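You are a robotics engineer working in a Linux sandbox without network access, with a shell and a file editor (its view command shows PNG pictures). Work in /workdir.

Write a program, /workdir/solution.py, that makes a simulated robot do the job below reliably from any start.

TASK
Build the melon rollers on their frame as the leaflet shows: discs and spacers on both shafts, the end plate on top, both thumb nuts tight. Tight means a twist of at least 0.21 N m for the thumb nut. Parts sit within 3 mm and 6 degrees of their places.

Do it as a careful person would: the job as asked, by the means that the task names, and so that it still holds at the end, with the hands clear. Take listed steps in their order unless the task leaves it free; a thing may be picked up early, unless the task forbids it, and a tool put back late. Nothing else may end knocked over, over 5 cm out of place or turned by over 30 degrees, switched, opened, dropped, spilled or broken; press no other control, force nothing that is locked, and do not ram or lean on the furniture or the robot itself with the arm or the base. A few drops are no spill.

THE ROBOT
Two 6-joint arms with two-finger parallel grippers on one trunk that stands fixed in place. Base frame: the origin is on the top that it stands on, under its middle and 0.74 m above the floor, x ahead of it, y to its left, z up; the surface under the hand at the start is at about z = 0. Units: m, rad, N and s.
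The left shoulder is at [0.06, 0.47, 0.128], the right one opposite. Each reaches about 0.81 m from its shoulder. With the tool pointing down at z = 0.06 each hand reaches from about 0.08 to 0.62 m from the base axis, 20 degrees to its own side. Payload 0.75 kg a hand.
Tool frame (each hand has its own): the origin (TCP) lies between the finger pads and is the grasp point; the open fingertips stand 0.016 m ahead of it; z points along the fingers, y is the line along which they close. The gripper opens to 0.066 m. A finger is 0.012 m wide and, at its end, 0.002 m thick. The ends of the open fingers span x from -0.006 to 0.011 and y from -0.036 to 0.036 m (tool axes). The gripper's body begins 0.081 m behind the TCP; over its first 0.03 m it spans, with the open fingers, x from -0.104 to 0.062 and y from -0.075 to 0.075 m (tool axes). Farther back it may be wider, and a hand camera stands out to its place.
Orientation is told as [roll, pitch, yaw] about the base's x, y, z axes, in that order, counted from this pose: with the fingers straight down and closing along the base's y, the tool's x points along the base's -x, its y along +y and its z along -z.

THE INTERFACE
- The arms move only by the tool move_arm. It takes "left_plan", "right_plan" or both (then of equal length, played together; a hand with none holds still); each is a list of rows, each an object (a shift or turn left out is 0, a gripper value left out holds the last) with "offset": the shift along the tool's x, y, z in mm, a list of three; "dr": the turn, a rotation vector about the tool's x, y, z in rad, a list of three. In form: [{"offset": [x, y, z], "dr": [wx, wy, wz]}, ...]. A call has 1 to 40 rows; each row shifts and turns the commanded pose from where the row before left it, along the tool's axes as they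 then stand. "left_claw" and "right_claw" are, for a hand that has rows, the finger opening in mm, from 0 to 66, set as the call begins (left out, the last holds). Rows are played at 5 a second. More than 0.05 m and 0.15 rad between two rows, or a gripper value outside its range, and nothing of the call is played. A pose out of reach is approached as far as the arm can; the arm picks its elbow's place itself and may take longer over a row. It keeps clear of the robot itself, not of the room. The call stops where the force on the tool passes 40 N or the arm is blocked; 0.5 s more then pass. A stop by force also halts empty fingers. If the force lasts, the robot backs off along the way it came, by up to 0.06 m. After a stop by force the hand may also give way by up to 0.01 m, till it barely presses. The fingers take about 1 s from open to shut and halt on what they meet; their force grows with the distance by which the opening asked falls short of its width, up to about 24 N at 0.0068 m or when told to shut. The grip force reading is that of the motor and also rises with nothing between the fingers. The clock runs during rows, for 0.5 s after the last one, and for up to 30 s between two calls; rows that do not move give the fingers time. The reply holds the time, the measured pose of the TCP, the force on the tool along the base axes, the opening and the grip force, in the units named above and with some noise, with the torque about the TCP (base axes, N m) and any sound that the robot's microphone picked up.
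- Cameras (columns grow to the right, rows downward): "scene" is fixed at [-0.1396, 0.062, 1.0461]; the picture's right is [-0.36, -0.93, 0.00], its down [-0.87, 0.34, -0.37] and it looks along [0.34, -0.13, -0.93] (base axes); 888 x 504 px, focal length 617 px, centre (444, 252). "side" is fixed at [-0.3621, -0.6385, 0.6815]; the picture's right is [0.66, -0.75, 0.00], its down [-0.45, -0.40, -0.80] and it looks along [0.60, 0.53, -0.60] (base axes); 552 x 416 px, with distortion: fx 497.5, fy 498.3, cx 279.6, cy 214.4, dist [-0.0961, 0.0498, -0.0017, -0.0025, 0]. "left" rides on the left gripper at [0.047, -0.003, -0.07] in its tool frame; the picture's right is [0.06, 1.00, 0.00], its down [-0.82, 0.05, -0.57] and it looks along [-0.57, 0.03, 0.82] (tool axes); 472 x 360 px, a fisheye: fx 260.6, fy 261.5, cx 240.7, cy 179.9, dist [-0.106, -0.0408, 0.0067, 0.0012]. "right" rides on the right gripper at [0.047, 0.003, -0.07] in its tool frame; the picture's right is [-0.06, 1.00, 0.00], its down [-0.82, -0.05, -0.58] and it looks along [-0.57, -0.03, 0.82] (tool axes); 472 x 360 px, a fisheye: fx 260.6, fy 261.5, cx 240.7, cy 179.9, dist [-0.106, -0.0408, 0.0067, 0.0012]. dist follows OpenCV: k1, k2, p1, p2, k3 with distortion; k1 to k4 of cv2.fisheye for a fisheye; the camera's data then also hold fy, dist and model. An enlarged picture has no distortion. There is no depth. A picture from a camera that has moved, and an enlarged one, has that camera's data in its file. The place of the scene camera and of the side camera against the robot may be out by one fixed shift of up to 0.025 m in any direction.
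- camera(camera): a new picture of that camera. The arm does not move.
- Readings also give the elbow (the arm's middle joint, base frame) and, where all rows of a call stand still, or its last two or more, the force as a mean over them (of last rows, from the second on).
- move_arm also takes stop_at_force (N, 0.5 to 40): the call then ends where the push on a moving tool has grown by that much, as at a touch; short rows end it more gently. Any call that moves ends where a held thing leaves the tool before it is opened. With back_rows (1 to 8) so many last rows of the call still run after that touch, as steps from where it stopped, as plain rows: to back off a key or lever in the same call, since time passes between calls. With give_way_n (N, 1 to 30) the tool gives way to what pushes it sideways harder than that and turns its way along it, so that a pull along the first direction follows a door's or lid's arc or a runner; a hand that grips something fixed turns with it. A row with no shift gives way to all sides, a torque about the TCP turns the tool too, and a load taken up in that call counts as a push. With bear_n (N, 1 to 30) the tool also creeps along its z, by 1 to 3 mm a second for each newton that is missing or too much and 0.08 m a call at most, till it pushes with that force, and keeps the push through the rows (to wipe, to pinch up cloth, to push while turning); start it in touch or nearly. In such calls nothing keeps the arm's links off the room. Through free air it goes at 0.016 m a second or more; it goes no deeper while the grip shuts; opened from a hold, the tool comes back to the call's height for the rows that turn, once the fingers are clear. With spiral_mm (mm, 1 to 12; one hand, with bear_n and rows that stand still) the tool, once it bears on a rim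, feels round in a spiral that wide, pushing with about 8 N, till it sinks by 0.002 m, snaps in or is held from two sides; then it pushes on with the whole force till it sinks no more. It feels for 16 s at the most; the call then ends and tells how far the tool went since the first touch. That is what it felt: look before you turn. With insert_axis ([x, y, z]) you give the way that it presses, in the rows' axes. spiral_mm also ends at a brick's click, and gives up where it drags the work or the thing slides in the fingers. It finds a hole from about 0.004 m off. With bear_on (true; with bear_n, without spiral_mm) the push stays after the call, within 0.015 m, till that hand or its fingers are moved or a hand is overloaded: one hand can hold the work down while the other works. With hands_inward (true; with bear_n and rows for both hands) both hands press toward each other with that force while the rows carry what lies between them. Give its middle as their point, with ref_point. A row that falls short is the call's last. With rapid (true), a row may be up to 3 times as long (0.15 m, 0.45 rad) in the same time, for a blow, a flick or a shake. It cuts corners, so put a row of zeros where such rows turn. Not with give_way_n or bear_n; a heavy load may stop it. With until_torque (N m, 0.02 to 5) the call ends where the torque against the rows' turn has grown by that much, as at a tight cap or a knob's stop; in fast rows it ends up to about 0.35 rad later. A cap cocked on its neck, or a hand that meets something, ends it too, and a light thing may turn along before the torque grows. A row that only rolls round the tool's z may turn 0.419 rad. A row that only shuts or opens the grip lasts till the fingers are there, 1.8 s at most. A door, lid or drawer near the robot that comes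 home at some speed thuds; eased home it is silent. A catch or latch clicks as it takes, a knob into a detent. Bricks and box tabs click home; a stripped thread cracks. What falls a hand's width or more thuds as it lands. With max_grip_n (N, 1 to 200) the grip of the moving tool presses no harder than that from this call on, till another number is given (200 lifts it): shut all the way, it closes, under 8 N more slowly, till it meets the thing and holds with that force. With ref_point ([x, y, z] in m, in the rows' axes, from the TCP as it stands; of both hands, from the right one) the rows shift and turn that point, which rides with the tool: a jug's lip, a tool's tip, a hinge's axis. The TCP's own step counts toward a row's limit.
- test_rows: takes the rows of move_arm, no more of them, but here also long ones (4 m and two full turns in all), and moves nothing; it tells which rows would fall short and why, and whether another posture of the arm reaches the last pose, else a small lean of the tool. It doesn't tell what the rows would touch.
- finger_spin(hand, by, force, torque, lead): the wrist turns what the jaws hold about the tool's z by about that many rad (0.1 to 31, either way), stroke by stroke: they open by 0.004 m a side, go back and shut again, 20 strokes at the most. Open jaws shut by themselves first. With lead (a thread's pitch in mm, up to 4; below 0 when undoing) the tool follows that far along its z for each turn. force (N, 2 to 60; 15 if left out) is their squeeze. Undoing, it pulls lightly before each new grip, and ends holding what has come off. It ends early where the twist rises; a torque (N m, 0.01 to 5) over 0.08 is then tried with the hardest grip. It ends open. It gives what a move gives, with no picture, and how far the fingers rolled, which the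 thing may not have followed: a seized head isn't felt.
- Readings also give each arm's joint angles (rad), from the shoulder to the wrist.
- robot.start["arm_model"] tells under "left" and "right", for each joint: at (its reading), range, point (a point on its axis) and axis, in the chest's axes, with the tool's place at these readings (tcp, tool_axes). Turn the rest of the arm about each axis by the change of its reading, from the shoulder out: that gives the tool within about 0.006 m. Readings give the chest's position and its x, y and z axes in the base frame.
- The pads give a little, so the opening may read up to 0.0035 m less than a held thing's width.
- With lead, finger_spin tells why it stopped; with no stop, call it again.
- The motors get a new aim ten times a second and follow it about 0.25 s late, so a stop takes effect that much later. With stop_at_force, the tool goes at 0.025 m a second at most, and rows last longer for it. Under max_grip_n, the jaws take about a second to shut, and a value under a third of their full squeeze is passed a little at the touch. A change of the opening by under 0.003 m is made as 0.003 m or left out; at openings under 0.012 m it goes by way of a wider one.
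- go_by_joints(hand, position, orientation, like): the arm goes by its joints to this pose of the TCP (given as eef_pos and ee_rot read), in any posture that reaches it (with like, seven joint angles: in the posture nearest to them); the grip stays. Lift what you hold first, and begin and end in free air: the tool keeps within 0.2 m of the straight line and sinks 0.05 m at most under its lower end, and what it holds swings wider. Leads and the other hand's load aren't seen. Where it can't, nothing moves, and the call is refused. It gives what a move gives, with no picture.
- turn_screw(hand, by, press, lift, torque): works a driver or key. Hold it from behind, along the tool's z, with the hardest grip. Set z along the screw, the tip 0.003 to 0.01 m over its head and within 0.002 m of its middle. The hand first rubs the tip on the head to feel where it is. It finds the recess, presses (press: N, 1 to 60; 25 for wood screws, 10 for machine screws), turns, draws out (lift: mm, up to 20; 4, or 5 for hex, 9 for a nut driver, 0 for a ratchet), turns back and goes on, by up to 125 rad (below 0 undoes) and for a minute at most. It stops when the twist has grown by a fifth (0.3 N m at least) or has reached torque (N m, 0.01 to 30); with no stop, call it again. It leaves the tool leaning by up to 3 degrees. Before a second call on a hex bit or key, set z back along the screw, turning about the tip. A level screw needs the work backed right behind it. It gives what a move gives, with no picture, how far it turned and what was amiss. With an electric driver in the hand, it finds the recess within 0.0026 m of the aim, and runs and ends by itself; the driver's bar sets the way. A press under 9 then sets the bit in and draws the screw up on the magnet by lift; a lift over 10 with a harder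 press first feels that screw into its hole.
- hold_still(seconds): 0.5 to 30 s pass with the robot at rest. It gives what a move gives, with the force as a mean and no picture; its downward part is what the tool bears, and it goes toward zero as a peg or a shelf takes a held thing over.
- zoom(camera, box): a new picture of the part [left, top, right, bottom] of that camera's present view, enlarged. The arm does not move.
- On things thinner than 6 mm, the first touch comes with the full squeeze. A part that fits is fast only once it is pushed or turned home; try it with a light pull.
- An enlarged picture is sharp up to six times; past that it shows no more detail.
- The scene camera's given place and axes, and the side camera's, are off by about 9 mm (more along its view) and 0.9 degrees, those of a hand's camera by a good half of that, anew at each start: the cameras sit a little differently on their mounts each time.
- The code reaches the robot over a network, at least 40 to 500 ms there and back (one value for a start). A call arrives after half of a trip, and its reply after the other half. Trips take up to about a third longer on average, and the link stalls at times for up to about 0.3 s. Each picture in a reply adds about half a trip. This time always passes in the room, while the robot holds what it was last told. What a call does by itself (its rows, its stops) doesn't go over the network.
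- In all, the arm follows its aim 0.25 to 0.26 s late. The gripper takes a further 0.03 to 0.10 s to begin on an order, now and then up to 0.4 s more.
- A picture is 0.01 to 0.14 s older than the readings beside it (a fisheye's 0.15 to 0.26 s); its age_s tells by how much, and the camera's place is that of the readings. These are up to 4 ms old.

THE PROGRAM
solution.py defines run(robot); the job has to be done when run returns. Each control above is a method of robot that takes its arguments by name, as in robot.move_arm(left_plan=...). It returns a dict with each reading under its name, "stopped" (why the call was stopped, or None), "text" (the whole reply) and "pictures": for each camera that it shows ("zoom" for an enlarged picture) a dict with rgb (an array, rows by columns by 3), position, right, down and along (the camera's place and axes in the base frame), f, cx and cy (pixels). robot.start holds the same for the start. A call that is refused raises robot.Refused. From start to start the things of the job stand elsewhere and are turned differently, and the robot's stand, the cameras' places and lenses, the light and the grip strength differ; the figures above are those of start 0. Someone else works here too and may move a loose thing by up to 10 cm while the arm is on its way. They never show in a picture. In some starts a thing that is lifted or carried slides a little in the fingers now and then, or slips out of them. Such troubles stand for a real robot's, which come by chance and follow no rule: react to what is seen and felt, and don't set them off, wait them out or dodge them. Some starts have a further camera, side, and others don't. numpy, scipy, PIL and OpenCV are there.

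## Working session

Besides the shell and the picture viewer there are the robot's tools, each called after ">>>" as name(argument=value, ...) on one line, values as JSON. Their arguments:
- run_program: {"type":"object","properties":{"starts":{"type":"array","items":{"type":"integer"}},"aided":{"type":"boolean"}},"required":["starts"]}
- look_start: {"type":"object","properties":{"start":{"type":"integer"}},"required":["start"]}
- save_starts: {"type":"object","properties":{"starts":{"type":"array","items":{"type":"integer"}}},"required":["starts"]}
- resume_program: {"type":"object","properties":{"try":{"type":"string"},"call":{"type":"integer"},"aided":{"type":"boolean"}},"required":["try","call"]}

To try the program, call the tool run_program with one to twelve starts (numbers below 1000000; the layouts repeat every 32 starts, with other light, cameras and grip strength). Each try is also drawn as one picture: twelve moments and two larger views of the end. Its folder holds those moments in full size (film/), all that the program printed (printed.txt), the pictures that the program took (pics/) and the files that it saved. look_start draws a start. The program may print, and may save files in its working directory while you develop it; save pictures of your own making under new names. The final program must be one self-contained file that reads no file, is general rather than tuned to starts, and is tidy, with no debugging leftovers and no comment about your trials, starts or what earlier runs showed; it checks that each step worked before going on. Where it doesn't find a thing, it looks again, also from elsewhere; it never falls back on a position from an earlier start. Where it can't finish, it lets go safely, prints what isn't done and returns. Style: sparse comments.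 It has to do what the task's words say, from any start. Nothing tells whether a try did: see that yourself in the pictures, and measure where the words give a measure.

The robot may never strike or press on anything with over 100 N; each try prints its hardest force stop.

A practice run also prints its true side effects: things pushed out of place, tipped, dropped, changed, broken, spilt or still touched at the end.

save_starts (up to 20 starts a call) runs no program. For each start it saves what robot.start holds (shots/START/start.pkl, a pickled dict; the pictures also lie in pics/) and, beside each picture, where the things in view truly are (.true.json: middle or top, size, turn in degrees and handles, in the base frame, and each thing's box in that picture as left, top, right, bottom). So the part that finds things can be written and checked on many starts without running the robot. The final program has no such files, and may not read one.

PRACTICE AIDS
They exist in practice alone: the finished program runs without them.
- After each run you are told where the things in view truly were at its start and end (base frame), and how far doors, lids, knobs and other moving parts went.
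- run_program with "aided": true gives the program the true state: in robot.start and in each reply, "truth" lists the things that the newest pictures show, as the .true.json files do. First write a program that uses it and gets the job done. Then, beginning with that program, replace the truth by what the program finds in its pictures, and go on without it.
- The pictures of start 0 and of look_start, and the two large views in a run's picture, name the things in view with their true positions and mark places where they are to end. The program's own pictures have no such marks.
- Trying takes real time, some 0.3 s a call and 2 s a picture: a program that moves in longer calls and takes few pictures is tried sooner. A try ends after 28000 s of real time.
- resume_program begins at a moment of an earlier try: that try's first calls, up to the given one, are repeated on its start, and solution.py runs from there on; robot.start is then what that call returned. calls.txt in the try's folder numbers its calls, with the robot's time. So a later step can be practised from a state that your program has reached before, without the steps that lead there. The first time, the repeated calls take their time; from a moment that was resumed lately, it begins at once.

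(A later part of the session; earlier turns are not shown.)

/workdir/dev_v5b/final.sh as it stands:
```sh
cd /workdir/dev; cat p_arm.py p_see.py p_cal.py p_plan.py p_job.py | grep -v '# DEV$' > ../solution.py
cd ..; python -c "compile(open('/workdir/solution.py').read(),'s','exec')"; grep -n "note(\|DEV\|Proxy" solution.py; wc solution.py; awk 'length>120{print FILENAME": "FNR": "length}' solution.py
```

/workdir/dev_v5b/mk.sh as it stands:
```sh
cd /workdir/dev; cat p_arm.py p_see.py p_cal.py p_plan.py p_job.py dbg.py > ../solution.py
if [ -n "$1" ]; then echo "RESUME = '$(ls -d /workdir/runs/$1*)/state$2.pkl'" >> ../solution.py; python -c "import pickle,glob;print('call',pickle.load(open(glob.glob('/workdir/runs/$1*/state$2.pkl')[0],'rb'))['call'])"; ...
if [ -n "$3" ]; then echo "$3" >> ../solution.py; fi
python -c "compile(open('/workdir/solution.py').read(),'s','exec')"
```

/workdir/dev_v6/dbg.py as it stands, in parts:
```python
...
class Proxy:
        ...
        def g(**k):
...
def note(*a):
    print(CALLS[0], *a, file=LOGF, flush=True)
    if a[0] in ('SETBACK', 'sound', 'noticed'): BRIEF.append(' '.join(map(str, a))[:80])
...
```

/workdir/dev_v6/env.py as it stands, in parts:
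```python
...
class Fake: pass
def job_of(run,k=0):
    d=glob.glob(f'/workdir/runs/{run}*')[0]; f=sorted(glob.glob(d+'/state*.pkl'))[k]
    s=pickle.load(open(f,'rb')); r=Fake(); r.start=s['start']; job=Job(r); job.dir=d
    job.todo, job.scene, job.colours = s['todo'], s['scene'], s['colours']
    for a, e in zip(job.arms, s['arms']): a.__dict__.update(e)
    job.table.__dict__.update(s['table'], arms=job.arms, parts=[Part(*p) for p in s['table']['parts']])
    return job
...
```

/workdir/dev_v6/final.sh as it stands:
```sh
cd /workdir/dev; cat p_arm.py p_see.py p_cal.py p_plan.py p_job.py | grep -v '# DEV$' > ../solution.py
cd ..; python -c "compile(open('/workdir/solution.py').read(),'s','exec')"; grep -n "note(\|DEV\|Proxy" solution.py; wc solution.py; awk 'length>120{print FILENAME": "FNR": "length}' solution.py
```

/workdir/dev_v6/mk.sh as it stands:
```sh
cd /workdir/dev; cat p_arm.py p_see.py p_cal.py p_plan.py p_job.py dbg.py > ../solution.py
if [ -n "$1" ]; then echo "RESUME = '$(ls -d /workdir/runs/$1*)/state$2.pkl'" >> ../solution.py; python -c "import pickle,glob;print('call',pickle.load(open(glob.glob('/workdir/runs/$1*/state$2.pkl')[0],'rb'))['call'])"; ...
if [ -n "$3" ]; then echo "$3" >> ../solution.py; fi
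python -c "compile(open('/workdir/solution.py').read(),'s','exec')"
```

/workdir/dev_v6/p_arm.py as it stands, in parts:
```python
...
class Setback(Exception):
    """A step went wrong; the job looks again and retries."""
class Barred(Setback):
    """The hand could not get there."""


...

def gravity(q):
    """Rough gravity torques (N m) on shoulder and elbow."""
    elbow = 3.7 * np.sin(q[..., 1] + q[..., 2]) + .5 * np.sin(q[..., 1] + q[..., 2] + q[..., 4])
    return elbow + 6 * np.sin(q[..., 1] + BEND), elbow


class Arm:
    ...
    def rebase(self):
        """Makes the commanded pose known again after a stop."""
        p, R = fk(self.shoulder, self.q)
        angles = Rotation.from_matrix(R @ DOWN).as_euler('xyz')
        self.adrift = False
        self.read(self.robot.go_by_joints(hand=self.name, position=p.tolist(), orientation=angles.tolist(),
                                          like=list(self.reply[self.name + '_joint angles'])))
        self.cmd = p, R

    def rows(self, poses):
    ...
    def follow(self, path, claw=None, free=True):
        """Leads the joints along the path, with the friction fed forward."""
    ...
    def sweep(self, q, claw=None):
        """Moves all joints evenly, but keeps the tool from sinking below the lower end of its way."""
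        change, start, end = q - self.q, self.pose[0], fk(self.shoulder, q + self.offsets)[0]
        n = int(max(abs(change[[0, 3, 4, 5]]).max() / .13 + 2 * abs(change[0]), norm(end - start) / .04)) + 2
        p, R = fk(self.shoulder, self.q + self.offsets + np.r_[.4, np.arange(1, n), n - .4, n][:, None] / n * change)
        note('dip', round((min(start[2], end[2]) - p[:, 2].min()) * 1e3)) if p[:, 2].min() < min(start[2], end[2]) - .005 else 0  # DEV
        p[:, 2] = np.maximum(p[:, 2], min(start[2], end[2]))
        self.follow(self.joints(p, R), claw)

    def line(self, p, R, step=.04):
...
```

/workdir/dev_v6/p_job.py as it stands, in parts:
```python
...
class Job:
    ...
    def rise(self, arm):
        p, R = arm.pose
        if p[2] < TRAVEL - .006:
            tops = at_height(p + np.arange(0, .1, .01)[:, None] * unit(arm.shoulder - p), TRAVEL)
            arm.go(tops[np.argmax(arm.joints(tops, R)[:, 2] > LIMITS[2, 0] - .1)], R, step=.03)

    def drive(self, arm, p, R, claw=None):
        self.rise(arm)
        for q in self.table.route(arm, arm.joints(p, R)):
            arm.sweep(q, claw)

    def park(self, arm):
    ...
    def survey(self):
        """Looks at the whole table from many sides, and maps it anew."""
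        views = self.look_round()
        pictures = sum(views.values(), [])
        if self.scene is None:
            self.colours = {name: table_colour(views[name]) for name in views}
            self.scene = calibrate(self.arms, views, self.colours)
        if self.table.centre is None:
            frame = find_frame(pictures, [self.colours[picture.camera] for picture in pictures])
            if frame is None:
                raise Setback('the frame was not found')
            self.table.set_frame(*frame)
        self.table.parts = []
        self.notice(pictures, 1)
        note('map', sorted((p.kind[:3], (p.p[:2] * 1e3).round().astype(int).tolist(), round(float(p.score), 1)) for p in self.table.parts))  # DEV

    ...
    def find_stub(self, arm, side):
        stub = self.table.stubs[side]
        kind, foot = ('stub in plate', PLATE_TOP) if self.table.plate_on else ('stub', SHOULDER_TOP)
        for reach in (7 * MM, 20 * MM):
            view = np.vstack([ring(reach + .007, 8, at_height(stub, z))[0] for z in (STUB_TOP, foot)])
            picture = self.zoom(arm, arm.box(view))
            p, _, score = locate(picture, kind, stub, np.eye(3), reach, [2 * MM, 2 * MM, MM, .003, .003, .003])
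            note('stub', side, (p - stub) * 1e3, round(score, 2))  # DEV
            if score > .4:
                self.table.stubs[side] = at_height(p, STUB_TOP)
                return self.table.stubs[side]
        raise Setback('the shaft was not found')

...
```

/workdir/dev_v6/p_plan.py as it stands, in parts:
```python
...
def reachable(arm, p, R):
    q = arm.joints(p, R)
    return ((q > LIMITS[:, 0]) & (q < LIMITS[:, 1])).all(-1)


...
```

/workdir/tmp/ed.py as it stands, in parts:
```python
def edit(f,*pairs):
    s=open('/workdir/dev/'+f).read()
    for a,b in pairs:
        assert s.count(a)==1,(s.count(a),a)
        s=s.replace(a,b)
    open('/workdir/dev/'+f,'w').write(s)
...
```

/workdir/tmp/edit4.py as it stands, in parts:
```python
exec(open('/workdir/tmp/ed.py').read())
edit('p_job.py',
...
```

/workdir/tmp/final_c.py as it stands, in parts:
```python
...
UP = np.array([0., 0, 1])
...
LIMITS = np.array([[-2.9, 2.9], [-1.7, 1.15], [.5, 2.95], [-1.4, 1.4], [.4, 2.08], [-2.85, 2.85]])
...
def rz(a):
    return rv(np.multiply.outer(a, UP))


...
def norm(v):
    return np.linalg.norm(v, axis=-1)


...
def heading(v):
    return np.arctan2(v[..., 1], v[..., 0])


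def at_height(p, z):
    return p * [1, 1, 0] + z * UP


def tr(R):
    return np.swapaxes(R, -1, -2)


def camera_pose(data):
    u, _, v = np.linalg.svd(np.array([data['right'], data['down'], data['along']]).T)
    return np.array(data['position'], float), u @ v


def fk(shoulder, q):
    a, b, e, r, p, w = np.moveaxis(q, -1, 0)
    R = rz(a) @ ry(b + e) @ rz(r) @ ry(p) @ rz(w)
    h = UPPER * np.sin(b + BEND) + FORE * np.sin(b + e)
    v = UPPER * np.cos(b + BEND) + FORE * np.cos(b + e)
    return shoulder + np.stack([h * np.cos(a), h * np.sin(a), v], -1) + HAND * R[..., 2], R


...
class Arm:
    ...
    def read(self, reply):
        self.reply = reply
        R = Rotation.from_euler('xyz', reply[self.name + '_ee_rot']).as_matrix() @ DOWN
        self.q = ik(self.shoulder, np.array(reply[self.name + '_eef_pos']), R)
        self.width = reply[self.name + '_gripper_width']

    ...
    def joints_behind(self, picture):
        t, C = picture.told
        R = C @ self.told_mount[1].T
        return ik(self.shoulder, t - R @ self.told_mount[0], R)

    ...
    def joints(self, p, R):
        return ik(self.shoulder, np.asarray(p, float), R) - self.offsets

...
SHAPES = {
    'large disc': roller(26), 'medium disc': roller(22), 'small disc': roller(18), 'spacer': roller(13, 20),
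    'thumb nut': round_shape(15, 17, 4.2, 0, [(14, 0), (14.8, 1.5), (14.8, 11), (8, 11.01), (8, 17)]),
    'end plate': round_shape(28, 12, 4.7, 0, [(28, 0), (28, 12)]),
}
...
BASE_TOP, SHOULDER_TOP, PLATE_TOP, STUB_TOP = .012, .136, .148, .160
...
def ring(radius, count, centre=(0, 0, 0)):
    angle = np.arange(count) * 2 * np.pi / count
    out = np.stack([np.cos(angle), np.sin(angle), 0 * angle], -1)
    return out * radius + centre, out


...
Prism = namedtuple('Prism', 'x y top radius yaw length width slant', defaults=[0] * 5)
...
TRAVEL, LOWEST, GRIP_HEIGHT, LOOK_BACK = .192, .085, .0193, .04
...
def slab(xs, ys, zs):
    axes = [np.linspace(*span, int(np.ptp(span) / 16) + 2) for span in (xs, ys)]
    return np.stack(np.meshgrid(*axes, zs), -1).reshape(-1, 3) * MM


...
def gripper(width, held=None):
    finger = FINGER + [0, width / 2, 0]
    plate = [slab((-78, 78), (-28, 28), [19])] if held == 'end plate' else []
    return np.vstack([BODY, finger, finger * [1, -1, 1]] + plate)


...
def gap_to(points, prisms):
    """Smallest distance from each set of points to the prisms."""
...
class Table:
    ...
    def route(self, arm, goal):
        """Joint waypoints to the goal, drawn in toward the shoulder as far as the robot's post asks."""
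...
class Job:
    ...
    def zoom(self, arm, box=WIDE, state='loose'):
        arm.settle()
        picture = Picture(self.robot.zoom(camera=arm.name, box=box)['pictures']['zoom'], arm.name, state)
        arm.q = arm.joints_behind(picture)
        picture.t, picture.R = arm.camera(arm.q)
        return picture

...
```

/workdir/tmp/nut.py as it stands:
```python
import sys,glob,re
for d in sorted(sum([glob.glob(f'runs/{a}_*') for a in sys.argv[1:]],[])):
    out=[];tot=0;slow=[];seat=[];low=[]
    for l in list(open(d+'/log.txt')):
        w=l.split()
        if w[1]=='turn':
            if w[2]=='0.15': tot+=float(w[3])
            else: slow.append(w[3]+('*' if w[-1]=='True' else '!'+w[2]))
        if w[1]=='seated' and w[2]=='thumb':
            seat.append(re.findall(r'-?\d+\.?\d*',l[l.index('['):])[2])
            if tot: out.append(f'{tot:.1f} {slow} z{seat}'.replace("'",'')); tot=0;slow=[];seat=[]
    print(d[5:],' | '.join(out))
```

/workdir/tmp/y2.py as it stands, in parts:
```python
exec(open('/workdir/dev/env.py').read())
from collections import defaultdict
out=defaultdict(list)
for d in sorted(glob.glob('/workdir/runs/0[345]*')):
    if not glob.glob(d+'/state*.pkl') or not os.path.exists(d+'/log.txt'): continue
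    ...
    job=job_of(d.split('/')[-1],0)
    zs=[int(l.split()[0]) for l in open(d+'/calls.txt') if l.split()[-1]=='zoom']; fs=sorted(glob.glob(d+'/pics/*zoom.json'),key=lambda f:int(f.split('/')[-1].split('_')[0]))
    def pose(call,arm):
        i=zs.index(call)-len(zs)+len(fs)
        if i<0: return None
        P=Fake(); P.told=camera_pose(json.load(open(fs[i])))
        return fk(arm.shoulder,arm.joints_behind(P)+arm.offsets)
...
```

```bash
cd /workdir; sed -i 's/^    def pose(call,arm):/    def pose(call,arm):\n        if call not in zs: return None/' tmp/y2.py; python tmp/y2.py
```

```text
('held', 'end plate') 45 [185.7  186.4  189.5  190.7  191.5  192.84 195.4 ] [(np.float64(185.7), '0', '034_start25', 609), (np.float64(186.0), '0', '057_start40001', 691), (np.float64(186.2), '0', '057_start44022', 633), (np.float64(187.2), '0', '034_start29', 741)]
('held', 'large disc') 184 [182.6  188.83 191.1  192.4  194.   196.6  199.9 ] [(np.float64(182.6), '0', '034_start26', 606), (np.float64(186.7), '0', '057_start51007', 618), (np.float64(187.0), '0', '034_start21', 667), (np.float64(187.1), '0', '035_start83', 606)]
('held', 'medium disc') 183 [181.7  188.66 191.5  192.4  193.3  195.99 203.  ] [(np.float64(181.7), '0', '035_start65', 203), (np.float64(184.4), '0', '057_start46008', 506), (np.float64(185.8), '0', '034_start20', 504), (np.float64(187.5), '0', '035_start86', 172)]
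('held', 'small disc') 185 [185.   188.   190.9  192.3  193.8  195.98 200.7 ] [(np.float64(185.0), '0', '057_start45015', 236), (np.float64(185.5), '0', '034_start31', 449), (np.float64(186.0), '0', '057_start47002', 256), (np.float64(186.7), '0', '034_start28', 261)]
('held', 'spacer') 92 [185.4  187.47 190.88 192.35 193.7  195.97 197.9 ] [(np.float64(185.4), '0', '034_start28', 361), (np.float64(186.8), '0', '057_start41029', 280), (np.float64(187.1), '0', '033_start7', 378), (np.float64(187.3), '0', '057_start46008', 337)]
('held', 'thumb nut') 129 [170.3  174.04 187.5  190.9  192.3  194.66 196.  ] [(np.float64(170.3), '0', '057_start44022', 801), (np.float64(171.6), '0', '057_start41029', 649), (np.float64(172.4), '0', '057_start47002', 812), (np.float64(172.7), '0', '057_start44022', 684)]
('pick', '') 1016 [182.5 188.7 190.9 191.9 193.  195.2 205.7] [(np.float64(182.5), '0', '057_start43027', 542), (np.float64(184.6), '0', '057_start46008', 617), (np.float64(185.0), '0', '035_start83', 541), (np.float64(185.3), '18', '034_start24', 591)]
('put', 'end plate') 34 [179.5  185.22 187.7  189.15 190.78 192.23 193.3 ] [(np.float64(179.5), '25', '057_start43027', 690), (np.float64(181.9), '25', '035_start83', 694), (np.float64(187.0), '18', '034_start24', 604), (np.float64(187.1), '18', '034_start26', 642)]
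('put', 'large disc') 20 [188.3  188.3  191.43 192.45 193.9  194.72 195.1 ] [(np.float64(188.3), '-18', '057_start40001', 614), (np.float64(188.3), '10', '034_start17', 633), (np.float64(189.3), '0', '035_start66', 663), (np.float64(189.9), '-18', '033_start14', 590)]
('put', 'medium disc') 28 [186.8  188.98 191.15 193.   193.53 195.66 196.2 ] [(np.float64(186.8), '10', '033_start10', 616), (np.float64(188.7), '-18', '033_start12', 572), (np.float64(189.5), '25', '057_start47002', 540), (np.float64(189.7), '0', '034_start18', 492)]
('put', 'small disc') 47 [188.3  188.72 190.7  192.   193.45 195.78 196.1 ] [(np.float64(188.3), '31', '034_start29', 436), (np.float64(188.5), '25', '034_start21', 466), (np.float64(188.6), '10', '034_start21', 519), (np.float64(189.0), '0', '057_start45015', 420)]
('put', 'spacer') 34 [188.1  189.21 190.53 191.55 192.88 195.05 196.9 ] [(np.float64(188.1), '0', '057_start46008', 304), (np.float64(188.3), '0', '034_start31', 311), (np.float64(189.7), '0', '035_start67', 313), (np.float64(189.9), '0', '035_start72', 315)]
('put', 'thumb nut') 34 [187.1  187.85 190.12 191.7  193.9  196.74 197.2 ] [(np.float64(187.1), '-31', '035_start91', 826), (np.float64(187.2), '0', '033_start14', 722), (np.float64(188.2), '-25', '034_start21', 985), (np.float64(188.4), '-31', '035_start64', 733)]
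```

```bash
cd /workdir; grep -v keys runs/057_start50013/log.txt | tail -n 40 | cut -c1-260; cat runs/057_start50013/printed.txt | tail; ls runs/057_start50013/film; grep -c . runs/057_start50013/calls.txt
```

```text
465 close [-7.1  7.  -0. ] 0.05
468 noticed medium disc [111.9 401.8  17. ] 1.5173373934888335
468 SETBACK 782.0 the part is no longer there
468 pick 721.9 medium disc right [ 298.9 -338.5   17. ] lean 0 cost 0.0
476 close [-0.   0.1  0.7] 0.88
481 at [ 0.2 -0.1  0.1] [ 1.5 -0.8  1.6]
482 grip 0.0384 30.4
483 put [160.   0.  17.]
491 pick 785.2 medium disc left [160.   0.  17.] lean 0 cost 0.0
495 creep [0.4 0.8 0.2]
499 creep [0.6 0.5 0. ]
499 close [-1.  -1.6  0.3] 0.83
503 at [-0.4  0.8  0.4] [-2.2 10.5 -1.6]
504 grip 0.0387 30.8
508 creep [0.3 0.8 0. ]
508 held medium disc [ 1.4  0.  -3.3] [-0.1 -0.3 -0. ] 0.92
509 stub 0 [-0.1  0.2  0.1] 0.94
514 lower [ 0.4 -0.9 -7.6] [ 1.6 -1.7  1.5]
516 lower [ -0.   -0.5 -10.6] [-2.9  4.1 -4.8]
517 down [ 0.1 -0.9  1.1] [ 1.2 -1.2 -0.8]
522 creep [ 0.5  0.6 -0.3]
522 seated medium disc 0 [ 0.6 -0.2  0.4] [-0.   0.2  0. ] 0.94 ['medium disc']
522 STEP 11 ('medium disc', 1) 869.9
530 creep [0.9 0.7 0.1]
533 creep [ 1.3 -0.6  0.2]
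536 creep [ 1.7 -0.1 -0. ]
539 creep [1.  0.7 0.3]
542 creep [0.8 0.6 0. ]
548 creep [0.9 0.5 0.3]
551 creep [ 0.8  0.8 -0.1]
560 creep [-0.  -0.7 -0.3]
563 creep [ 0.4 -0.7  0.1]
567 creep [-0.5 -0.3 -0. ]
570 creep [ 0.2 -0.6  0.2]
573 creep [-0.4 -0.7  0.1]
576 creep [-0.5 -0.3 -0.1]
579 creep [-0.6 -0.3 -0.1]
585 creep [-0.8 -0.5  0.2]
588 creep [-0.5 -0.5  0.2]
601 map [('end', [401, 93], 6.5), ('lar', [87, -157], 6.0), ('lar', [281, -89], 9.9), ('med', [113, 402], 4.3), ('thu', [127, 140], 7.6), ('thu', [489, -63], 4.7)]
    self.add(*self.todo[0])
    ~~~~~~~~^^^^^^^^^^^^^^^
  File "solution.py", line 1458, in add
    self.offer(self.fetch(kind, side), side)
               ~~~~~~~~~~^^^^^^^^^^^^
  File "solution.py", line 1299, in fetch
    raise Stuck(f'no {kind} was found within reach')
<run_path>.Stuck: no medium disc was found within reach
Stopped: no medium disc was found within reach. Not done: medium disc (shaft 2), large disc (shaft 1), large disc (shaft 2), end plate (shaft 1), thumb nut (shaft 1), thumb nut (shaft 2)
time 1010.4 left 6 noticed medium disc [111.9 401.8  17. ] 1.5173373934888335|SETBACK 782.0 the part is no longer there
00_0s.png
01_36s.png
02_73s.png
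03_109s.png
04_182s.png
05_256s.png
06_320s.png
07_443s.png
08_609s.png
09_750s.png
10_880s.png
11_1011s.png
601
```

View /workdir/runs/057_start50013/film.png

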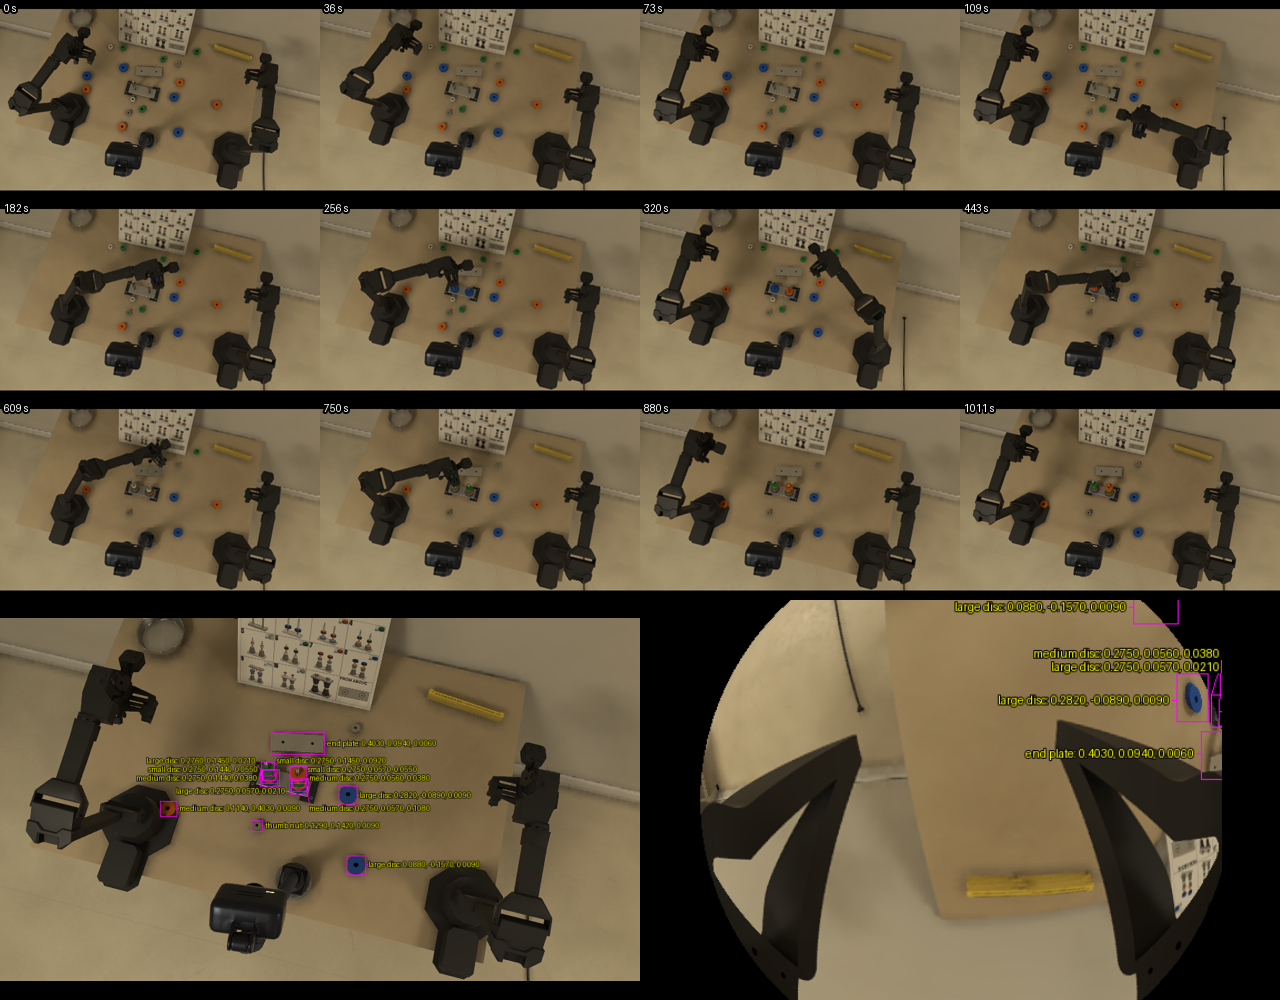

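```bash
cd /workdir; cat > tmp/y3.py <<'E'
exec(open('/workdir/dev/env.py').read())
res=[]
for d in sorted(glob.glob('/workdir/runs/0[345]*')):
    if not glob.glob(d+'/state*.pkl') or not os.path.exists(d+'/log.txt'): continue
    if int(d.split('/')[-1][:3]) not in (33,34,35,57): continue
    job=job_of(d.split('/')[-1],-1); T=job.table
    zs=[int(l.split()[0]) for l in open(d+'/calls.txt') if l.split()[-1]=='zoom']; fs=sorted(glob.glob(d+'/pics/*zoom.json'),key=lambda f:int(f.split('/')[-1].split('_')[0]))
    def qof(call,arm):
        if call not in zs: return None
        i=zs.index(call)-len(zs)+len(fs)
        P=Fake(); P.told=camera_pose(json.load(open(fs[i])))
        p,R=fk(arm.shoulder,arm.joints_behind(P)+arm.offsets)
        return arm.joints(at_height(p,TRAVEL),R)
    kind=arm=None; prev=None
    for l in open(d+'/log.txt'):
        w=l.split(); c=int(w[0])
        if w[1]=='pick':
            name=[x for x in w if x in('left','right')][0]; arm=job.arms[name=='right']; kind=' '.join(w[3:w.index(name)])
        if w[1] in('pick','put','held','seated'):
            z=c if w[1] in('held','seated') else min([z for z in zs if z>c],default=None)
            q=qof(z,arm) if z else None
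            if q is None: prev=None; continue
            if abs(q[3])>1.3: prev=None; continue
            if prev and prev[0] is arm:
                arm.q=prev[1]; arm.held=kind if w[1] in('put','held') else None; arm.width=2*SHAPES[kind].radius
                p0,R0=arm.pose
                load=np.zeros((0,3))
                if arm.held=='end plate': load=(slab((-78,78),(-28,28),[0])@rz(heading(R0[:,0])).T-GRIP_HEIGHT*UP)@R0
                elif arm.held: load=(np.vstack([ring(SHAPES[kind].radius,16)[0],[0,0,0]])-GRIP_HEIGHT*UP)@R0
                pts=np.vstack([gripper(arm.width),load])
                stops=[arm.q]+list(T.route(arm,q)); g=[[],[]]
                for a,b in zip(stops,stops[1:]):
                    p,R=fk(arm.shoulder,np.linspace(a,b,40)+arm.offsets); p[:,2]=np.maximum(p[:,2],TRAVEL)
                    lifts=np.minimum(np.arange(.03,-.001,-.005)[:,None],.7*np.minimum(norm(p-p[0]),norm(p-p[-1])))
                    qq=arm.joints(p+lifts[...,None]*UP,R); fine=((qq>LIMITS[:,0])&(qq<LIMITS[:,1]))[...,[1,2,4]].all(-1); fine[-1]=True
                    p2=p+lifts[fine.argmax(0),np.arange(len(p))][:,None]*UP
                    for k,pp in enumerate((p,p2)):
                        g[k].append(gap_to(pp[:,None]+pts@tr(R),[Prism(*st[:2],STUB_TOP,.007) for st in T.stubs]).min())
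                res.append((w[1],arm.held,min(g[0])*1e3,min(g[1])*1e3,d.split('/')[-1],z))
            prev=(arm,q)
from collections import defaultdict
o=defaultdict(list)
for r in res: o[r[0],r[1]=='end plate'].append(r)
for k,v in o.items():
    a=np.array([x[2:4] for x in v]); print(k,len(v),'\n before',np.percentile(a[:,0],[0,1,5,10,25,50]),'\n after ',np.percentile(a[:,1],[0,1,5,10,25,50]), [(x[1],round(x[2]),round(x[3]),x[4],x[5]) for x in sorted(v,key=lambda x:x[3])[:4]])
E
time python tmp/y3.py
```

```text
Traceback (most recent call last):
  File "/workdir/tmp/y3.py", line 35, in <module>
    qq=arm.joints(p+lifts[...,None]*UP,R); fine=((qq>LIMITS[:,0])&(qq<LIMITS[:,1]))[...,[1,2,4]].all(-1); fine[-1]=True
  File "p_arm", line 164, in joints
  File "p_arm", line 103, in ik
  File "p_arm", line 54, in rz
  File "p_arm", line 46, in rv
  File "scipy/spatial/transform/_rotation.pyx", line 1280, in scipy.spatial.transform._rotation.Rotation.from_rotvec
ValueError: Expected `rot_vec` to have shape (3,) or (N, 3), got (7, 40, 3)

real	0m0.403s
user	0m0.550s
sys	0m0.032s
```

```bash
cd /workdir; python - <<'E'
s=open('tmp/y3.py').read()
s=s.replace("qq=arm.joints(p+lifts[...,None]*UP,R);","qq=np.array([arm.joints(p+l[:,None]*UP,R) for l in lifts]);")
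open('tmp/y3.py','w').write(s)
E
time python tmp/y3.py
```

```text
('held', False) 741 
 before [12.03 12.39 12.5  12.55 12.66 12.88] 
 after  [12.03 12.4  12.5  12.55 12.67 12.96] [('large disc', 12, 12, '057_start46008', 631), ('thumb nut', 12, 12, '057_start41029', 737), ('large disc', 12, 12, '033_start15', 580), ('thumb nut', 12, 12, '057_start49020', 968)]
('seated', False) 811 
 before [15.5  15.75 15.89 15.91 15.98 18.69] 
 after  [15.5  15.75 15.89 15.92 15.98 18.69] [(None, 16, 16, '057_start41029', 748), (None, 16, 16, '057_start42029', 708), (None, 16, 16, '057_start42029', 863), (None, 16, 16, '057_start49020', 974)]
('pick', False) 321 
 before [13.5  15.34 15.92 15.95 16.13 18.18] 
 after  [15.89 15.91 15.94 15.98 17.59 22.4 ] [(None, 16, 16, '034_start17', 271), (None, 16, 16, '035_start68', 312), (None, 16, 16, '035_start66', 280), (None, 16, 16, '057_start45015', 341)]
('put', False) 160 
 before [ 7.62 11.56 12.64 12.86 15.96 42.19] 
 after  [12.7  16.57 29.44 41.71 43.33 51.83] [('large disc', 13, 13, '034_start29', 685), ('thumb nut', 17, 17, '033_start14', 686), ('thumb nut', 17, 17, '033_start14', 818), ('thumb nut', 17, 17, '033_start14', 748)]
('put', True) 33 
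 before [10.14 10.24 10.88 11.56 12.7  18.8 ] 
 after  [12.7  12.7  18.69 25.14 39.   42.39] [('end plate', 13, 13, '033_start12', 757), ('end plate', 13, 13, '034_start18', 636), ('end plate', 10, 23, '057_start45015', 645), ('end plate', 10, 23, '034_start23', 644)]
('held', True) 43 
 before [11.71 11.73 11.84 11.92 12.19 12.45] 
 after  [11.71 11.73 11.88 11.95 12.2  12.45] [('end plate', 12, 12, '035_start77', 619), ('end plate', 12, 12, '034_start31', 653), ('end plate', 12, 12, '057_start42029', 657), ('end plate', 12, 12, '035_start67', 619)]
real	0m5.029s
user	0m4.551s
sys	0m0.146s
```

```bash
cd /workdir; cat tmp/ed.py; cat tmp/t35.py; cat tmp/ev.py; python tmp/nut.py 057 | tail -30; grep -h nutsink runs/057*/log.txt | awk '{print $3,$4}' | tr '\n' ';'
```

```text
def edit(f,*pairs):
    s=open('/workdir/dev/'+f).read()
    for a,b in pairs:
        assert s.count(a)==1,(s.count(a),a)
        s=s.replace(a,b)
    open('/workdir/dev/'+f,'w').write(s)
def between(f,a,b,new):
    s=open('/workdir/dev/'+f).read(); i=s.index(a); j=s.index(b,i)
    open('/workdir/dev/'+f,'w').write(s[:i]+new+s[j:])
exec(open('/workdir/dev/env.py').read())
from multiprocessing import Pool
def work(run):
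    rng=np.random.default_rng(len(run)+int(run[9:])); bad=[];n=0
    for k in range(0,16):
        job=job_of(run,k); t=job.table; t.jig=Prism(*t.jig); t.robot=Table(job.arms).robot
        kind,side=job.todo[0]; part=[p for p in t.parts if p.kind==kind]; part=part[rng.integers(len(part))]
        for _ in range(3):
            t.remove(part)
            for _ in range(200):
                a=rng.uniform(0,6.28); q=part._replace(p=part.p+rng.uniform(.04,.1)*np.r_[np.cos(a),np.sin(a),0],yaw=part.yaw+rng.uniform(-.5,.5))
                rim=slab((-78,78),(-28,28),[0])@rz(q.yaw).T if kind=='end plate' else ring(SHAPES[kind].radius,12)[0]
                if gap_to((at_height(q.p,0)+rim)[None],t.prisms(q.p,reach=1))[0]>.008 and q.p[0]<t.centre[0]+.27 and q.p[0]>-.03: break
            keep=t.parts; t.parts=[p for p in keep if p.kind!=kind]+[p._replace(tilt=1e-9) for p in keep if p.kind==kind]+[q]
            n+=1
            if t.next_move(kind,side) is None:
                t.parts=[q]; alone=t.next_move(kind,side) is not None
                bad.append((run[4:],k+1,kind,(q.p[:2]*1e3).round().tolist(),'ok alone' if alone else 'unreachable'))
            t.parts=keep+[part]
    return n,bad
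with Pool(2) as p: R=p.map(work,[os.path.basename(d) for d in sorted(glob.glob('runs/03[34]_*'))])
print(sum(r[0] for r in R)); [print(b) for r in R for b in r[1]]
import glob,json,sys,numpy as np
for d in sorted(glob.glob(f'runs/{sys.argv[1]}_*'),key=lambda d:int(d.split('start')[1])):
    s=json.load(open(d+'/pics/000_scene.json'))['position']
    sc=[int(f.split('/')[-1].split('_')[0]) for f in glob.glob(d+'/pics/*_zoom.json') if np.allclose(json.load(open(f))['position'],s,atol=.002)]
    print(d[5:],sorted(sc)[4::4],[l.split()[0] for l in open(d+'/calls.txt') if 'go_by' in l], len(glob.glob(d+'/pics/*_zoom.json')), sum('zoom' in l for l in open(d+'/calls.txt')))
057_start40001 36.6 [0.384*, 0.39*] z[2.7, -4.7] | 36.7 [0.265*, 0.212*] z[2.2, -3.9]
057_start41029 36.6 [0.715*, 0.832*] z[4.6, -2.4] | 36.8 [0.087*, 0.657*] z[2.6, -3.9]
057_start42029 36.7 [0.301*, 0.305*] z[3.2, -3.5] | 36.8 [0.14*, 0.12*] z[2.8, -4.]
057_start43027 
057_start44022 36.7 [0.983*, 0.084*] z[4.5, -2.2] | 36.7 [0.562*, 0.558*] z[4.2, -3.]
057_start45015 36.7 [0.243*, 0.194*] z[4.4, -2.] | 36.7 [0.497*, 0.074*] z[3.2, -4.1]
057_start46008 36.7 [0.072*, 0.083*] z[3.5, -2.8] | 36.7 [0.255*, 0.179*] z[3., -4.3]
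057_start47002 36.6 [0.45*, 0.473*] z[3.2, -4.1] | 36.5 [0.359*, 0.324*] z[4., -3.1]
057_start48027 36.7 [0.104*, 0.057*] z[3.9, -2.7] | 36.5 [0.096*, 0.133*] z[4.5, -2.6]
057_start49020 36.6 [0.415*, 0.433*] z[3.9, -3.1] | 36.6 [0.616*, 0.072*] z[3.7, -3.8]
057_start50013 
057_start51007 36.6 [0.376*, 0.465*] z[3.3, -3.5] | 36.7 [0.115*, 0.059*] z[4.3, -3.2]
4.1 0.1;4.3 0.3;5.9 0.9;4.8 0.2;4.4 0.5;4.8 0.5;5.0 0.6;7.2 2.7;4.8 0.4;4.6 0.1;4.5 0.3;4.9 0.0;4.8 0.1;4.8 0.2;4.7 0.2;4.9 0.1;6.3 1.2;5.2 0.7;4.4 0.2;4.8 0.2;
```

```bash
cd /workdir; cat > tmp/e60.py <<'E'
exec(open('/workdir/tmp/ed.py').read())
edit('p_arm.py',
('''def gravity(q):''','''def in_range(q):
    return ((q > LIMITS[:, 0]) & (q < LIMITS[:, 1])).all(-1)


def gravity(q):'''),
('''"""Moves all joints evenly, but keeps the tool from sinking below the lower end of its way."""''',
 '''"""Moves all joints evenly, with the tool arching over the shafts as high as the arm's reach allows."""'''),
('''        note('dip', round((min(start[2], end[2]) - p[:, 2].min()) * 1e3)) if p[:, 2].min() < min(start[2], end[2]) - .005 else 0  # DEV
''',''),
('''        self.follow(self.joints(p, R), claw)
''','''        path, ramp = self.joints(p, R), .7 * np.minimum(norm(p - start), norm(p - end))
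        for lift in np.linspace(.005, .03, 6):
            higher = self.joints(p + np.minimum(lift, ramp)[:, None] * UP, R)
            path = np.where(in_range(higher)[:, None], higher, path)
        self.follow(path, claw)
'''))
edit('p_plan.py',
('''    q = arm.joints(p, R)
    return ((q > LIMITS[:, 0]) & (q < LIMITS[:, 1])).all(-1)
''','''    return in_range(arm.joints(p, R))
'''))
E
python tmp/e60.py; bash dev/mk.sh 057_start43027 14; (time python tmp/t35.py) > tmp/t35.out 2>&1 &
```

```text
call 673
```

>>> resume_program(try="057_start43027", call=673)

```text
start 43027: the program ran to its end; ended at 1630 s after 275 calls; force stops 0; side effects: none; picture: runs/058_start43027/film.png
truly, at the start (base frame, m): large disc middle [0.354, 0.04, 0.009], turned 154.0 degrees; large disc middle [0.508, 0.28, 0.009], turned 79.0 degrees; medium disc middle [0.38, -0.178, 0.009], turned -69.0 degrees; medium disc middle [0.478, 0.136, 0.009], turned 63.0 degrees; small disc middle [0.177, 0.091, 0.009], turned 123.0 degrees; small disc middle [0.107, -0.225, 0.009], turned 130.0 degrees; spacer sleeve middle [0.408, 0.405, 0.01], turned -27.0 degrees; spacer sleeve middle [0.251, 0.299, 0.01], turned 99.0 degrees; small disc middle [0.166, -0.159, 0.009], turned -110.0 degrees; small disc middle [0.442, -0.263, 0.009], turned 91.0 degrees; medium disc middle [0.331, 0.261, 0.009], turned -69.0 degrees; medium disc middle [0.372, -0.085, 0.009], turned -52.0 degrees; large disc middle [0.365, 0.161, 0.009], turned 25.0 degrees; large disc middle [0.469, -0.433, 0.009], turned 122.0 degrees; end plate middle [0.454, -0.02, 0.006], turned 90.0 degrees; thumb nut middle [0.177, 0.266, 0.009], turned 52.0 degrees
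truly, at the end (base frame, m): large disc middle [0.275, 0.043, 0.125], turned 140.0 degrees; large disc middle [0.275, -0.044, 0.125], turned 4.0 degrees; medium disc middle [0.274, -0.045, 0.037], turned -44.0 degrees; medium disc middle [0.275, 0.043, 0.108], turned 43.0 degrees; small disc middle [0.275, 0.043, 0.054], turned 135.0 degrees; small disc middle [0.275, 0.043, 0.091], turned 151.0 degrees; spacer sleeve middle [0.275, 0.043, 0.073], turned -75.0 degrees; spacer sleeve middle [0.275, -0.045, 0.073], turned 44.0 degrees; small disc middle [0.275, -0.045, 0.054], turned -123.0 degrees; small disc middle [0.274, -0.045, 0.091], turned 132.0 degrees; medium disc middle [0.275, 0.043, 0.037], turned -105.0 degrees; medium disc middle [0.274, -0.044, 0.108], turned -35.0 degrees; large disc middle [0.275, 0.043, 0.021], turned 15.0 degrees; large disc middle [0.275, -0.045, 0.021], turned 175.0 degrees; end plate middle [0.275, 0.0, 0.142], turned -91.0 degrees; thumb nut middle [0.275, 0.043, 0.156], turned -36.0 degrees
time 1629.6 left 0
```

```bash
cd /workdir; cat tmp/t35.out; grep -v "keys\|creep\| turn " runs/058_start43027/log.txt | cut -c1-200 | head -50
```

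```text
960
('start15', 14, 'end plate', [502.0, 32.0], 'unreachable')
('start25', 14, 'end plate', [500.0, -73.0], 'unreachable')
('start30', 14, 'end plate', [512.0, 2.0], 'unreachable')

real	1m7.410s
user	2m2.007s
sys	0m1.966s
673 STEP 14 ('end plate', 0) 0.0
673 pick 0.0 end plate right [453.4 -21.8  12. ] lean 25 cost 0.9
681 close [-0.1 -0.  -0.4] 0.8
689 at [ 0.1 -0.8  0.7] [ 4.9  4.3 -0.7]
690 grip 0.0556 32.9
691 put [160. 120.  12.]
703 stub 0 [0.1 0.6 0.3] 0.85
704 stub 1 [ 2.   0.3 -0. ] 0.68
704 pick 1184.7 end plate left [160. 120.  12.] lean 0 cost 0.0
711 close [ 1.9  1.7 -0.7] 0.9
716 at [-0.7 -0.4  0.3] [ 0.  -0.9 -1.2]
717 grip 0.0556 33.0
721 held end plate [ 1.5  0.3 -7.9] [ 0.1 -0.5  0.4] 0.75
727 lower [-1.8  0.3 -7.6] [-4.9 11.2 -7.6]
728 down [-1.4  0.5  0.7] [-8.  17.1 -9.9]
733 seated end plate 0 [-0.3  1.2 -0.9] [-0.2 -0.2 -0.6] 0.57 ['spacer', 'thumb nut']
733 STEP 15 ('thumb nut', 0) 1235.0
733 pick 1177.0 thumb nut right [150.1 -53.5  17. ] lean 0 cost 0.0
741 close [-0.3 -0.9  0.6] 0.76
746 at [ 0.4 -0.3 -1. ] [ 0.9  7.8 -0.9]
747 grip 0.0287 32.9
751 held thumb nut [ 0.  -0.2 -0.7] [ 0.1  0.3 -0. ] 0.81
752 stub 0 [-0.1 -0.6  0.6] 0.71
759 lower [-1.1 -0.3  0.2] [ -7.5 -14.6  -3.2]
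763 held thumb nut [ 0.  -0.3 -0.6] [ 0.5  0.3 -0. ] 0.79
768 lower [ 0.3  0.1 -4.6] [ 5.4 12.8  9.7]
770 held thumb nut [ 0.  -0.3 -0.5] [-0.1  0.5  0.1] 0.71
770 nutsink 4.4 0.1
776 seated thumb nut 0 [0.2 0.1 4.3] [ 0.5 -0.5 -0. ] 0.61 ['spacer', 'thumb nut']
838 seated thumb nut 0 [ 0.7 -0.3 -2.2] [ 0.   0.4 -0. ] 0.58 ['spacer', 'thumb nut']
838 STEP 16 ('thumb nut', 1) 1422.2
838 pick 1242.1 thumb nut left [178.7 266.1  17. ] lean 0 cost 0.0
846 close [-1.3  0.1  0.2] 0.72
851 at [-0.4 -0.4  0.2] [ 0.1 -0.1 -3. ]
852 grip 0.0281 32.8
856 held thumb nut [ 1.6  0.2 -2.1] [ 0.6 -0.1  0. ] 0.52
857 stub 1 [ 0.  -0.5  0.7] 0.59
862 lower [ 0.2 -0.5  0.1] [-4.2  6.1 -0.9]
866 held thumb nut [ 1.5  0.2 -2. ] [0.6 0.  0. ] 0.54
872 lower [-0.5  0.5 -4.8] [-6.1 12.1 -9.2]
874 held thumb nut [ 1.4  0.  -1.4] [ 1.4  0.2 -0. ] 0.71
874 nutsink 4.6 0.6
880 seated thumb nut 1 [-1.5  1.   4.1] [-0.1 -0.5 -0. ] 0.63 ['spacer', 'thumb nut']
947 seated thumb nut 1 [-1.4  0.6 -3.6] [ 0.1 -0.1 -0. ] 0.58 ['spacer', 'thumb nut']
```

```bash
cd /workdir; sed -e 's/t.prisms(q.p,reach=1))\[0\]>.008/[x for x in t.prisms(q.p,reach=1) if abs(x.radius-.108)>1e-6 and abs(x.radius-.068)>1e-6])[0]>.008/' -e "s#runs/03\[34\]_\*#runs/03[345]_*#" -e 's/range(3):/range(5):/' tmp/t35.py > tmp/t37.py; time python tmp/t37.py
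```

```text
2560
('start11', 15, 'thumb nut', [69.0, -393.0], 'unreachable')
('start11', 16, 'thumb nut', [150.0, 436.0], 'unreachable')
('start11', 16, 'thumb nut', [119.0, 401.0], 'unreachable')
('start11', 16, 'thumb nut', [101.0, 423.0], 'unreachable')
('start11', 16, 'thumb nut', [96.0, 441.0], 'unreachable')
('start12', 3, 'medium disc', [115.0, 414.0], 'unreachable')
('start12', 5, 'small disc', [126.0, -401.0], 'unreachable')
('start12', 5, 'small disc', [140.0, -436.0], 'unreachable')
('start12', 8, 'small disc', [151.0, 437.0], 'unreachable')
('start12', 9, 'small disc', [55.0, -375.0], 'unreachable')
('start12', 9, 'small disc', [60.0, -374.0], 'unreachable')
('start12', 9, 'small disc', [127.0, -401.0], 'unreachable')
('start12', 11, 'medium disc', [97.0, 395.0], 'unreachable')
('start14', 12, 'large disc', [111.0, 390.0], 'unreachable')
('start15', 15, 'thumb nut', [352.0, 2.0], 'unreachable')
('start16', 16, 'thumb nut', [97.0, 383.0], 'unreachable')
('start7', 1, 'large disc', [114.0, -456.0], 'unreachable')
('start7', 14, 'end plate', [314.0, -25.0], 'unreachable')
('start21', 16, 'thumb nut', [89.0, 450.0], 'unreachable')
('start21', 16, 'thumb nut', [115.0, 449.0], 'unreachable')
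('start21', 16, 'thumb nut', [136.0, 439.0], 'unreachable')
('start24', 2, 'medium disc', [149.0, 439.0], 'unreachable')
('start25', 14, 'end plate', [478.0, -94.0], 'unreachable')
('start25', 14, 'end plate', [505.0, -55.0], 'unreachable')
('start29', 2, 'medium disc', [128.0, 406.0], 'unreachable')
('start29', 2, 'medium disc', [144.0, 445.0], 'unreachable')
('start30', 14, 'end plate', [472.0, 56.0], 'unreachable')
('start30', 14, 'end plate', [458.0, 65.0], 'ok alone')
('start64', 7, 'spacer', [103.0, 392.0], 'unreachable')
('start64', 7, 'spacer', [134.0, 442.0], 'unreachable')
('start64', 7, 'spacer', [143.0, 418.0], 'unreachable')
('start64', 11, 'medium disc', [33.0, 370.0], 'unreachable')
('start66', 7, 'spacer', [144.0, 463.0], 'unreachable')
('start67', 4, 'small disc', [160.0, -452.0], 'unreachable')
('start67', 5, 'small disc', [77.0, -367.0], 'unreachable')
('start67', 5, 'small disc', [89.0, -392.0], 'unreachable')
('start67', 8, 'small disc', [150.0, -523.0], 'unreachable')
('start67', 8, 'small disc', [125.0, -523.0], 'unreachable')
('start67', 9, 'small disc', [122.0, -431.0], 'unreachable')
('start67', 9, 'small disc', [135.0, -440.0], 'unreachable')
('start68', 2, 'medium disc', [114.0, 387.0], 'unreachable')
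('start70', 2, 'medium disc', [99.0, -376.0], 'unreachable')
('start70', 3, 'medium disc', [70.0, -379.0], 'unreachable')
('start70', 3, 'medium disc', [130.0, -398.0], 'unreachable')
('start72', 14, 'end plate', [204.0, -89.0], 'unreachable')
('start83', 14, 'end plate', [546.0, 5.0], 'unreachable')
('start86', 10, 'medium disc', [74.0, -385.0], 'unreachable')
('start86', 16, 'thumb nut', [86.0, -14.0], 'unreachable')
('start91', 14, 'end plate', [362.0, -1.0], 'unreachable')
real	3m48.704s
user	6m46.414s
sys	0m5.284s
```

```bash
cd /workdir; for r in 40001 46008; do echo == $r; grep -v "creep" runs/057_start$r/log.txt | grep -v "times; it has" | grep -B5 -A7 SETBACK | cut -c1-330; done
```

```text
== 40001
460 down [0.2 0.4 1.5] [-0.6 -1.8 -2. ]
465 seated small disc 1 [-0.2 -1.1  2. ] [ 0.  -0.2 -0. ] 0.77 ['small disc']
465 STEP 10 ('medium disc', 0) 743.6
465 pick 743.6 medium disc right [ 219.2 -420.8   17. ] lean 0 cost 4.0
470 keys {'right hand would fall short': "row 5, 6, 7 (row 5: the arm would meet the robot's body; short by 0.013 m and 0.0 rad; no clear posture reaches the last pose from here; it does with "}
470 SETBACK 756.6 the hand would fall short
470 pick 619.5 medium disc left [111.9 285.3  17. ] lean 0 cost 0.0
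478 close [-0.7 -0.2  0.1] 0.81
480 at [ 0.5  0.3 -0.5] [1.2 2.5 0.8]
481 grip 0.038 29.1
482 put [120. -40.  17.]
490 pick 762.7 medium disc right [120. -40.  17.] lean 0 cost 0.0
498 close [-2.2  1.4 -0.2] 0.9
== 46008
300 grip 0.0245 33.4
301 put [100. -60.  20.]
309 pick 445.6 spacer right [100. -60.  20.] lean 0 cost 0.1
317 close [0.4 1.7 0.6] 0.93
319 keys {'right hand out of reach, approached as far as the arm can': "row 3 (row 3: the arm would meet the robot's body; short by 0.007 m and 0.0 rad)"}
319 SETBACK 552.2 the hand fell short
320 SETBACK 552.2 it found no way there; nothing moved
322 pick 556.2 spacer right [100.6 -58.   20. ] lean 0 cost 0.1
329 close [ 0.2 -0.5  1. ] 0.86
332 at [-0.2 -0.1 -0.8] [ 1.1  3.6 -1.9]
333 grip 0.0249 32.8
337 held spacer [-0.9 -0.2  2.6] [ 0.2 -0.6  0. ] 0.68
338 stub 0 [0.1 0.4 0.1] 0.92
342 lower [  0.1  -0.3 -10. ] [-2.6 -7.9 -4.2]
```

```bash
cd /workdir; for r in 033 034 035 044 057; do cat runs/${r}_*/log.txt; done | grep -v 'keys' > tmp/all.log; grep SETBACK tmp/all.log | cut -d' ' -f4- | cut -c1-60 | sort | uniq -c | sort -rn; for r in runs/03[345]_* runs/044* runs/057*; do [ $r = runs/057_start43027 ] || grep -H " stub " $r/log.txt; done | awk '{print $NF, $1}' | sort -n | head -12; grep " seated " tmp/all.log | sed 's/ \[.[a-z].*//' | awk '{print $NF,$3,$4}' | sort -n | head -20;  grep " held " tmp/all.log | awk '{print $NF,$3,$4}' | sort -n | head -12; grep " close " tmp/all.log | awk '{print $NF}' | sort -n | head -40 | tr '\n' ' '
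```

```text
     30 the shaft was not found
     20 the part is no longer there
     16 the hand would fall short
      5 the hand did not arrive
      3 the part has slid in the fingers
      3 stopped in row 8 (right hand): the held thing left the tool;
      2 the hand fell short
      2 stopped in row 7 (right hand): the held thing left the tool;
      1 stopped in row 9 (right hand): the held thing left the tool;
      1 stopped in row 6 (left hand): the held thing left the tool; 
      1 stopped in row 10 (right hand): the held thing left the tool
      1 it found no way there; nothing moved
0.45 runs/033_start16/log.txt:853
0.5 runs/034_start20/log.txt:808
0.5 runs/035_start65/log.txt:877
0.53 runs/034_start28/log.txt:770
0.59 runs/035_start86/log.txt:631
0.59 runs/035_start86/log.txt:783
0.59 runs/057_start48027/log.txt:702
0.59 runs/057_start51007/log.txt:778
0.6 runs/035_start65/log.txt:772
0.6 runs/035_start69/log.txt:658
0.6 runs/035_start86/log.txt:671
0.61 runs/034_start20/log.txt:672
0.46 end plate
0.5 thumb nut
0.5 thumb nut
0.51 thumb nut
0.51 thumb nut
0.52 end plate
0.52 thumb nut
0.52 thumb nut
0.52 thumb nut
0.52 thumb nut
0.53 thumb nut
0.54 thumb nut
0.54 thumb nut
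0.55 end plate
0.55 thumb nut
0.55 thumb nut
0.55 thumb nut
0.55 thumb nut
0.55 thumb nut
0.55 thumb nut
one 1081.0 stopped
one 1137.9 stopped
one 1149.4 stopped
one 1241.1 stopped
one 1263.4 stopped
one 1273.8 stopped
one 1643.9 stopped
one 988.0 stopped
one [0.0, 1.0,
one [0.0, 1.0,
one [0.0, 1.0,
0.32 end plate
0.05 0.05 0.05 0.05 0.06 0.07 0.07 0.07 0.07 0.08 0.08 0.08 0.09 0.09 0.09 0.1 0.1 0.1 0.27 0.39 0.48 0.5 0.51 0.56 0.59 0.59 0.6 0.61 0.62 0.62 0.63 0.63 0.64 0.64 0.64 0.64 0.64 0.64 0.66 0.66 
```

```bash
cd /workdir; cat > tmp/e61.py <<'E'
exec(open('/workdir/tmp/ed.py').read())
edit('p_arm.py',
('''"""The hand could not get there."""''','''"""The hand could not get there, or could not see from there."""'''),
('''        self.adrift = False
        self.read(self.robot.go_by_joints(hand=self.name, position=p.tolist(), orientation=angles.tolist(),
                                          like=list(self.reply[self.name + '_joint angles'])))
        self.cmd = p, R
''','''        with suppress(self.robot.Refused):
            self.read(self.robot.go_by_joints(hand=self.name, position=p.tolist(), orientation=angles.tolist(),
                                              like=list(self.reply[self.name + '_joint angles'])))
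            self.cmd, self.adrift = (p, R), False
'''))
edit('p_job.py',
('''        self.rise(arm)
        for q in self.table.route''','''        self.rise(arm)
        if arm.adrift:
            arm.rebase()
        for q in self.table.route'''),
('''raise Setback('the shaft was not found')''','''raise Barred('the shaft was not found')'''),
('''        self.table.parts = []
''','''        self.table.parts, self.table.refused = [], []
'''))
E
python tmp/e61.py; bash dev/final.sh; cp -r dev dev_v7; cp solution.py tmp/final_d.py
```

```text
 1475  9244 71578 solution.py
```

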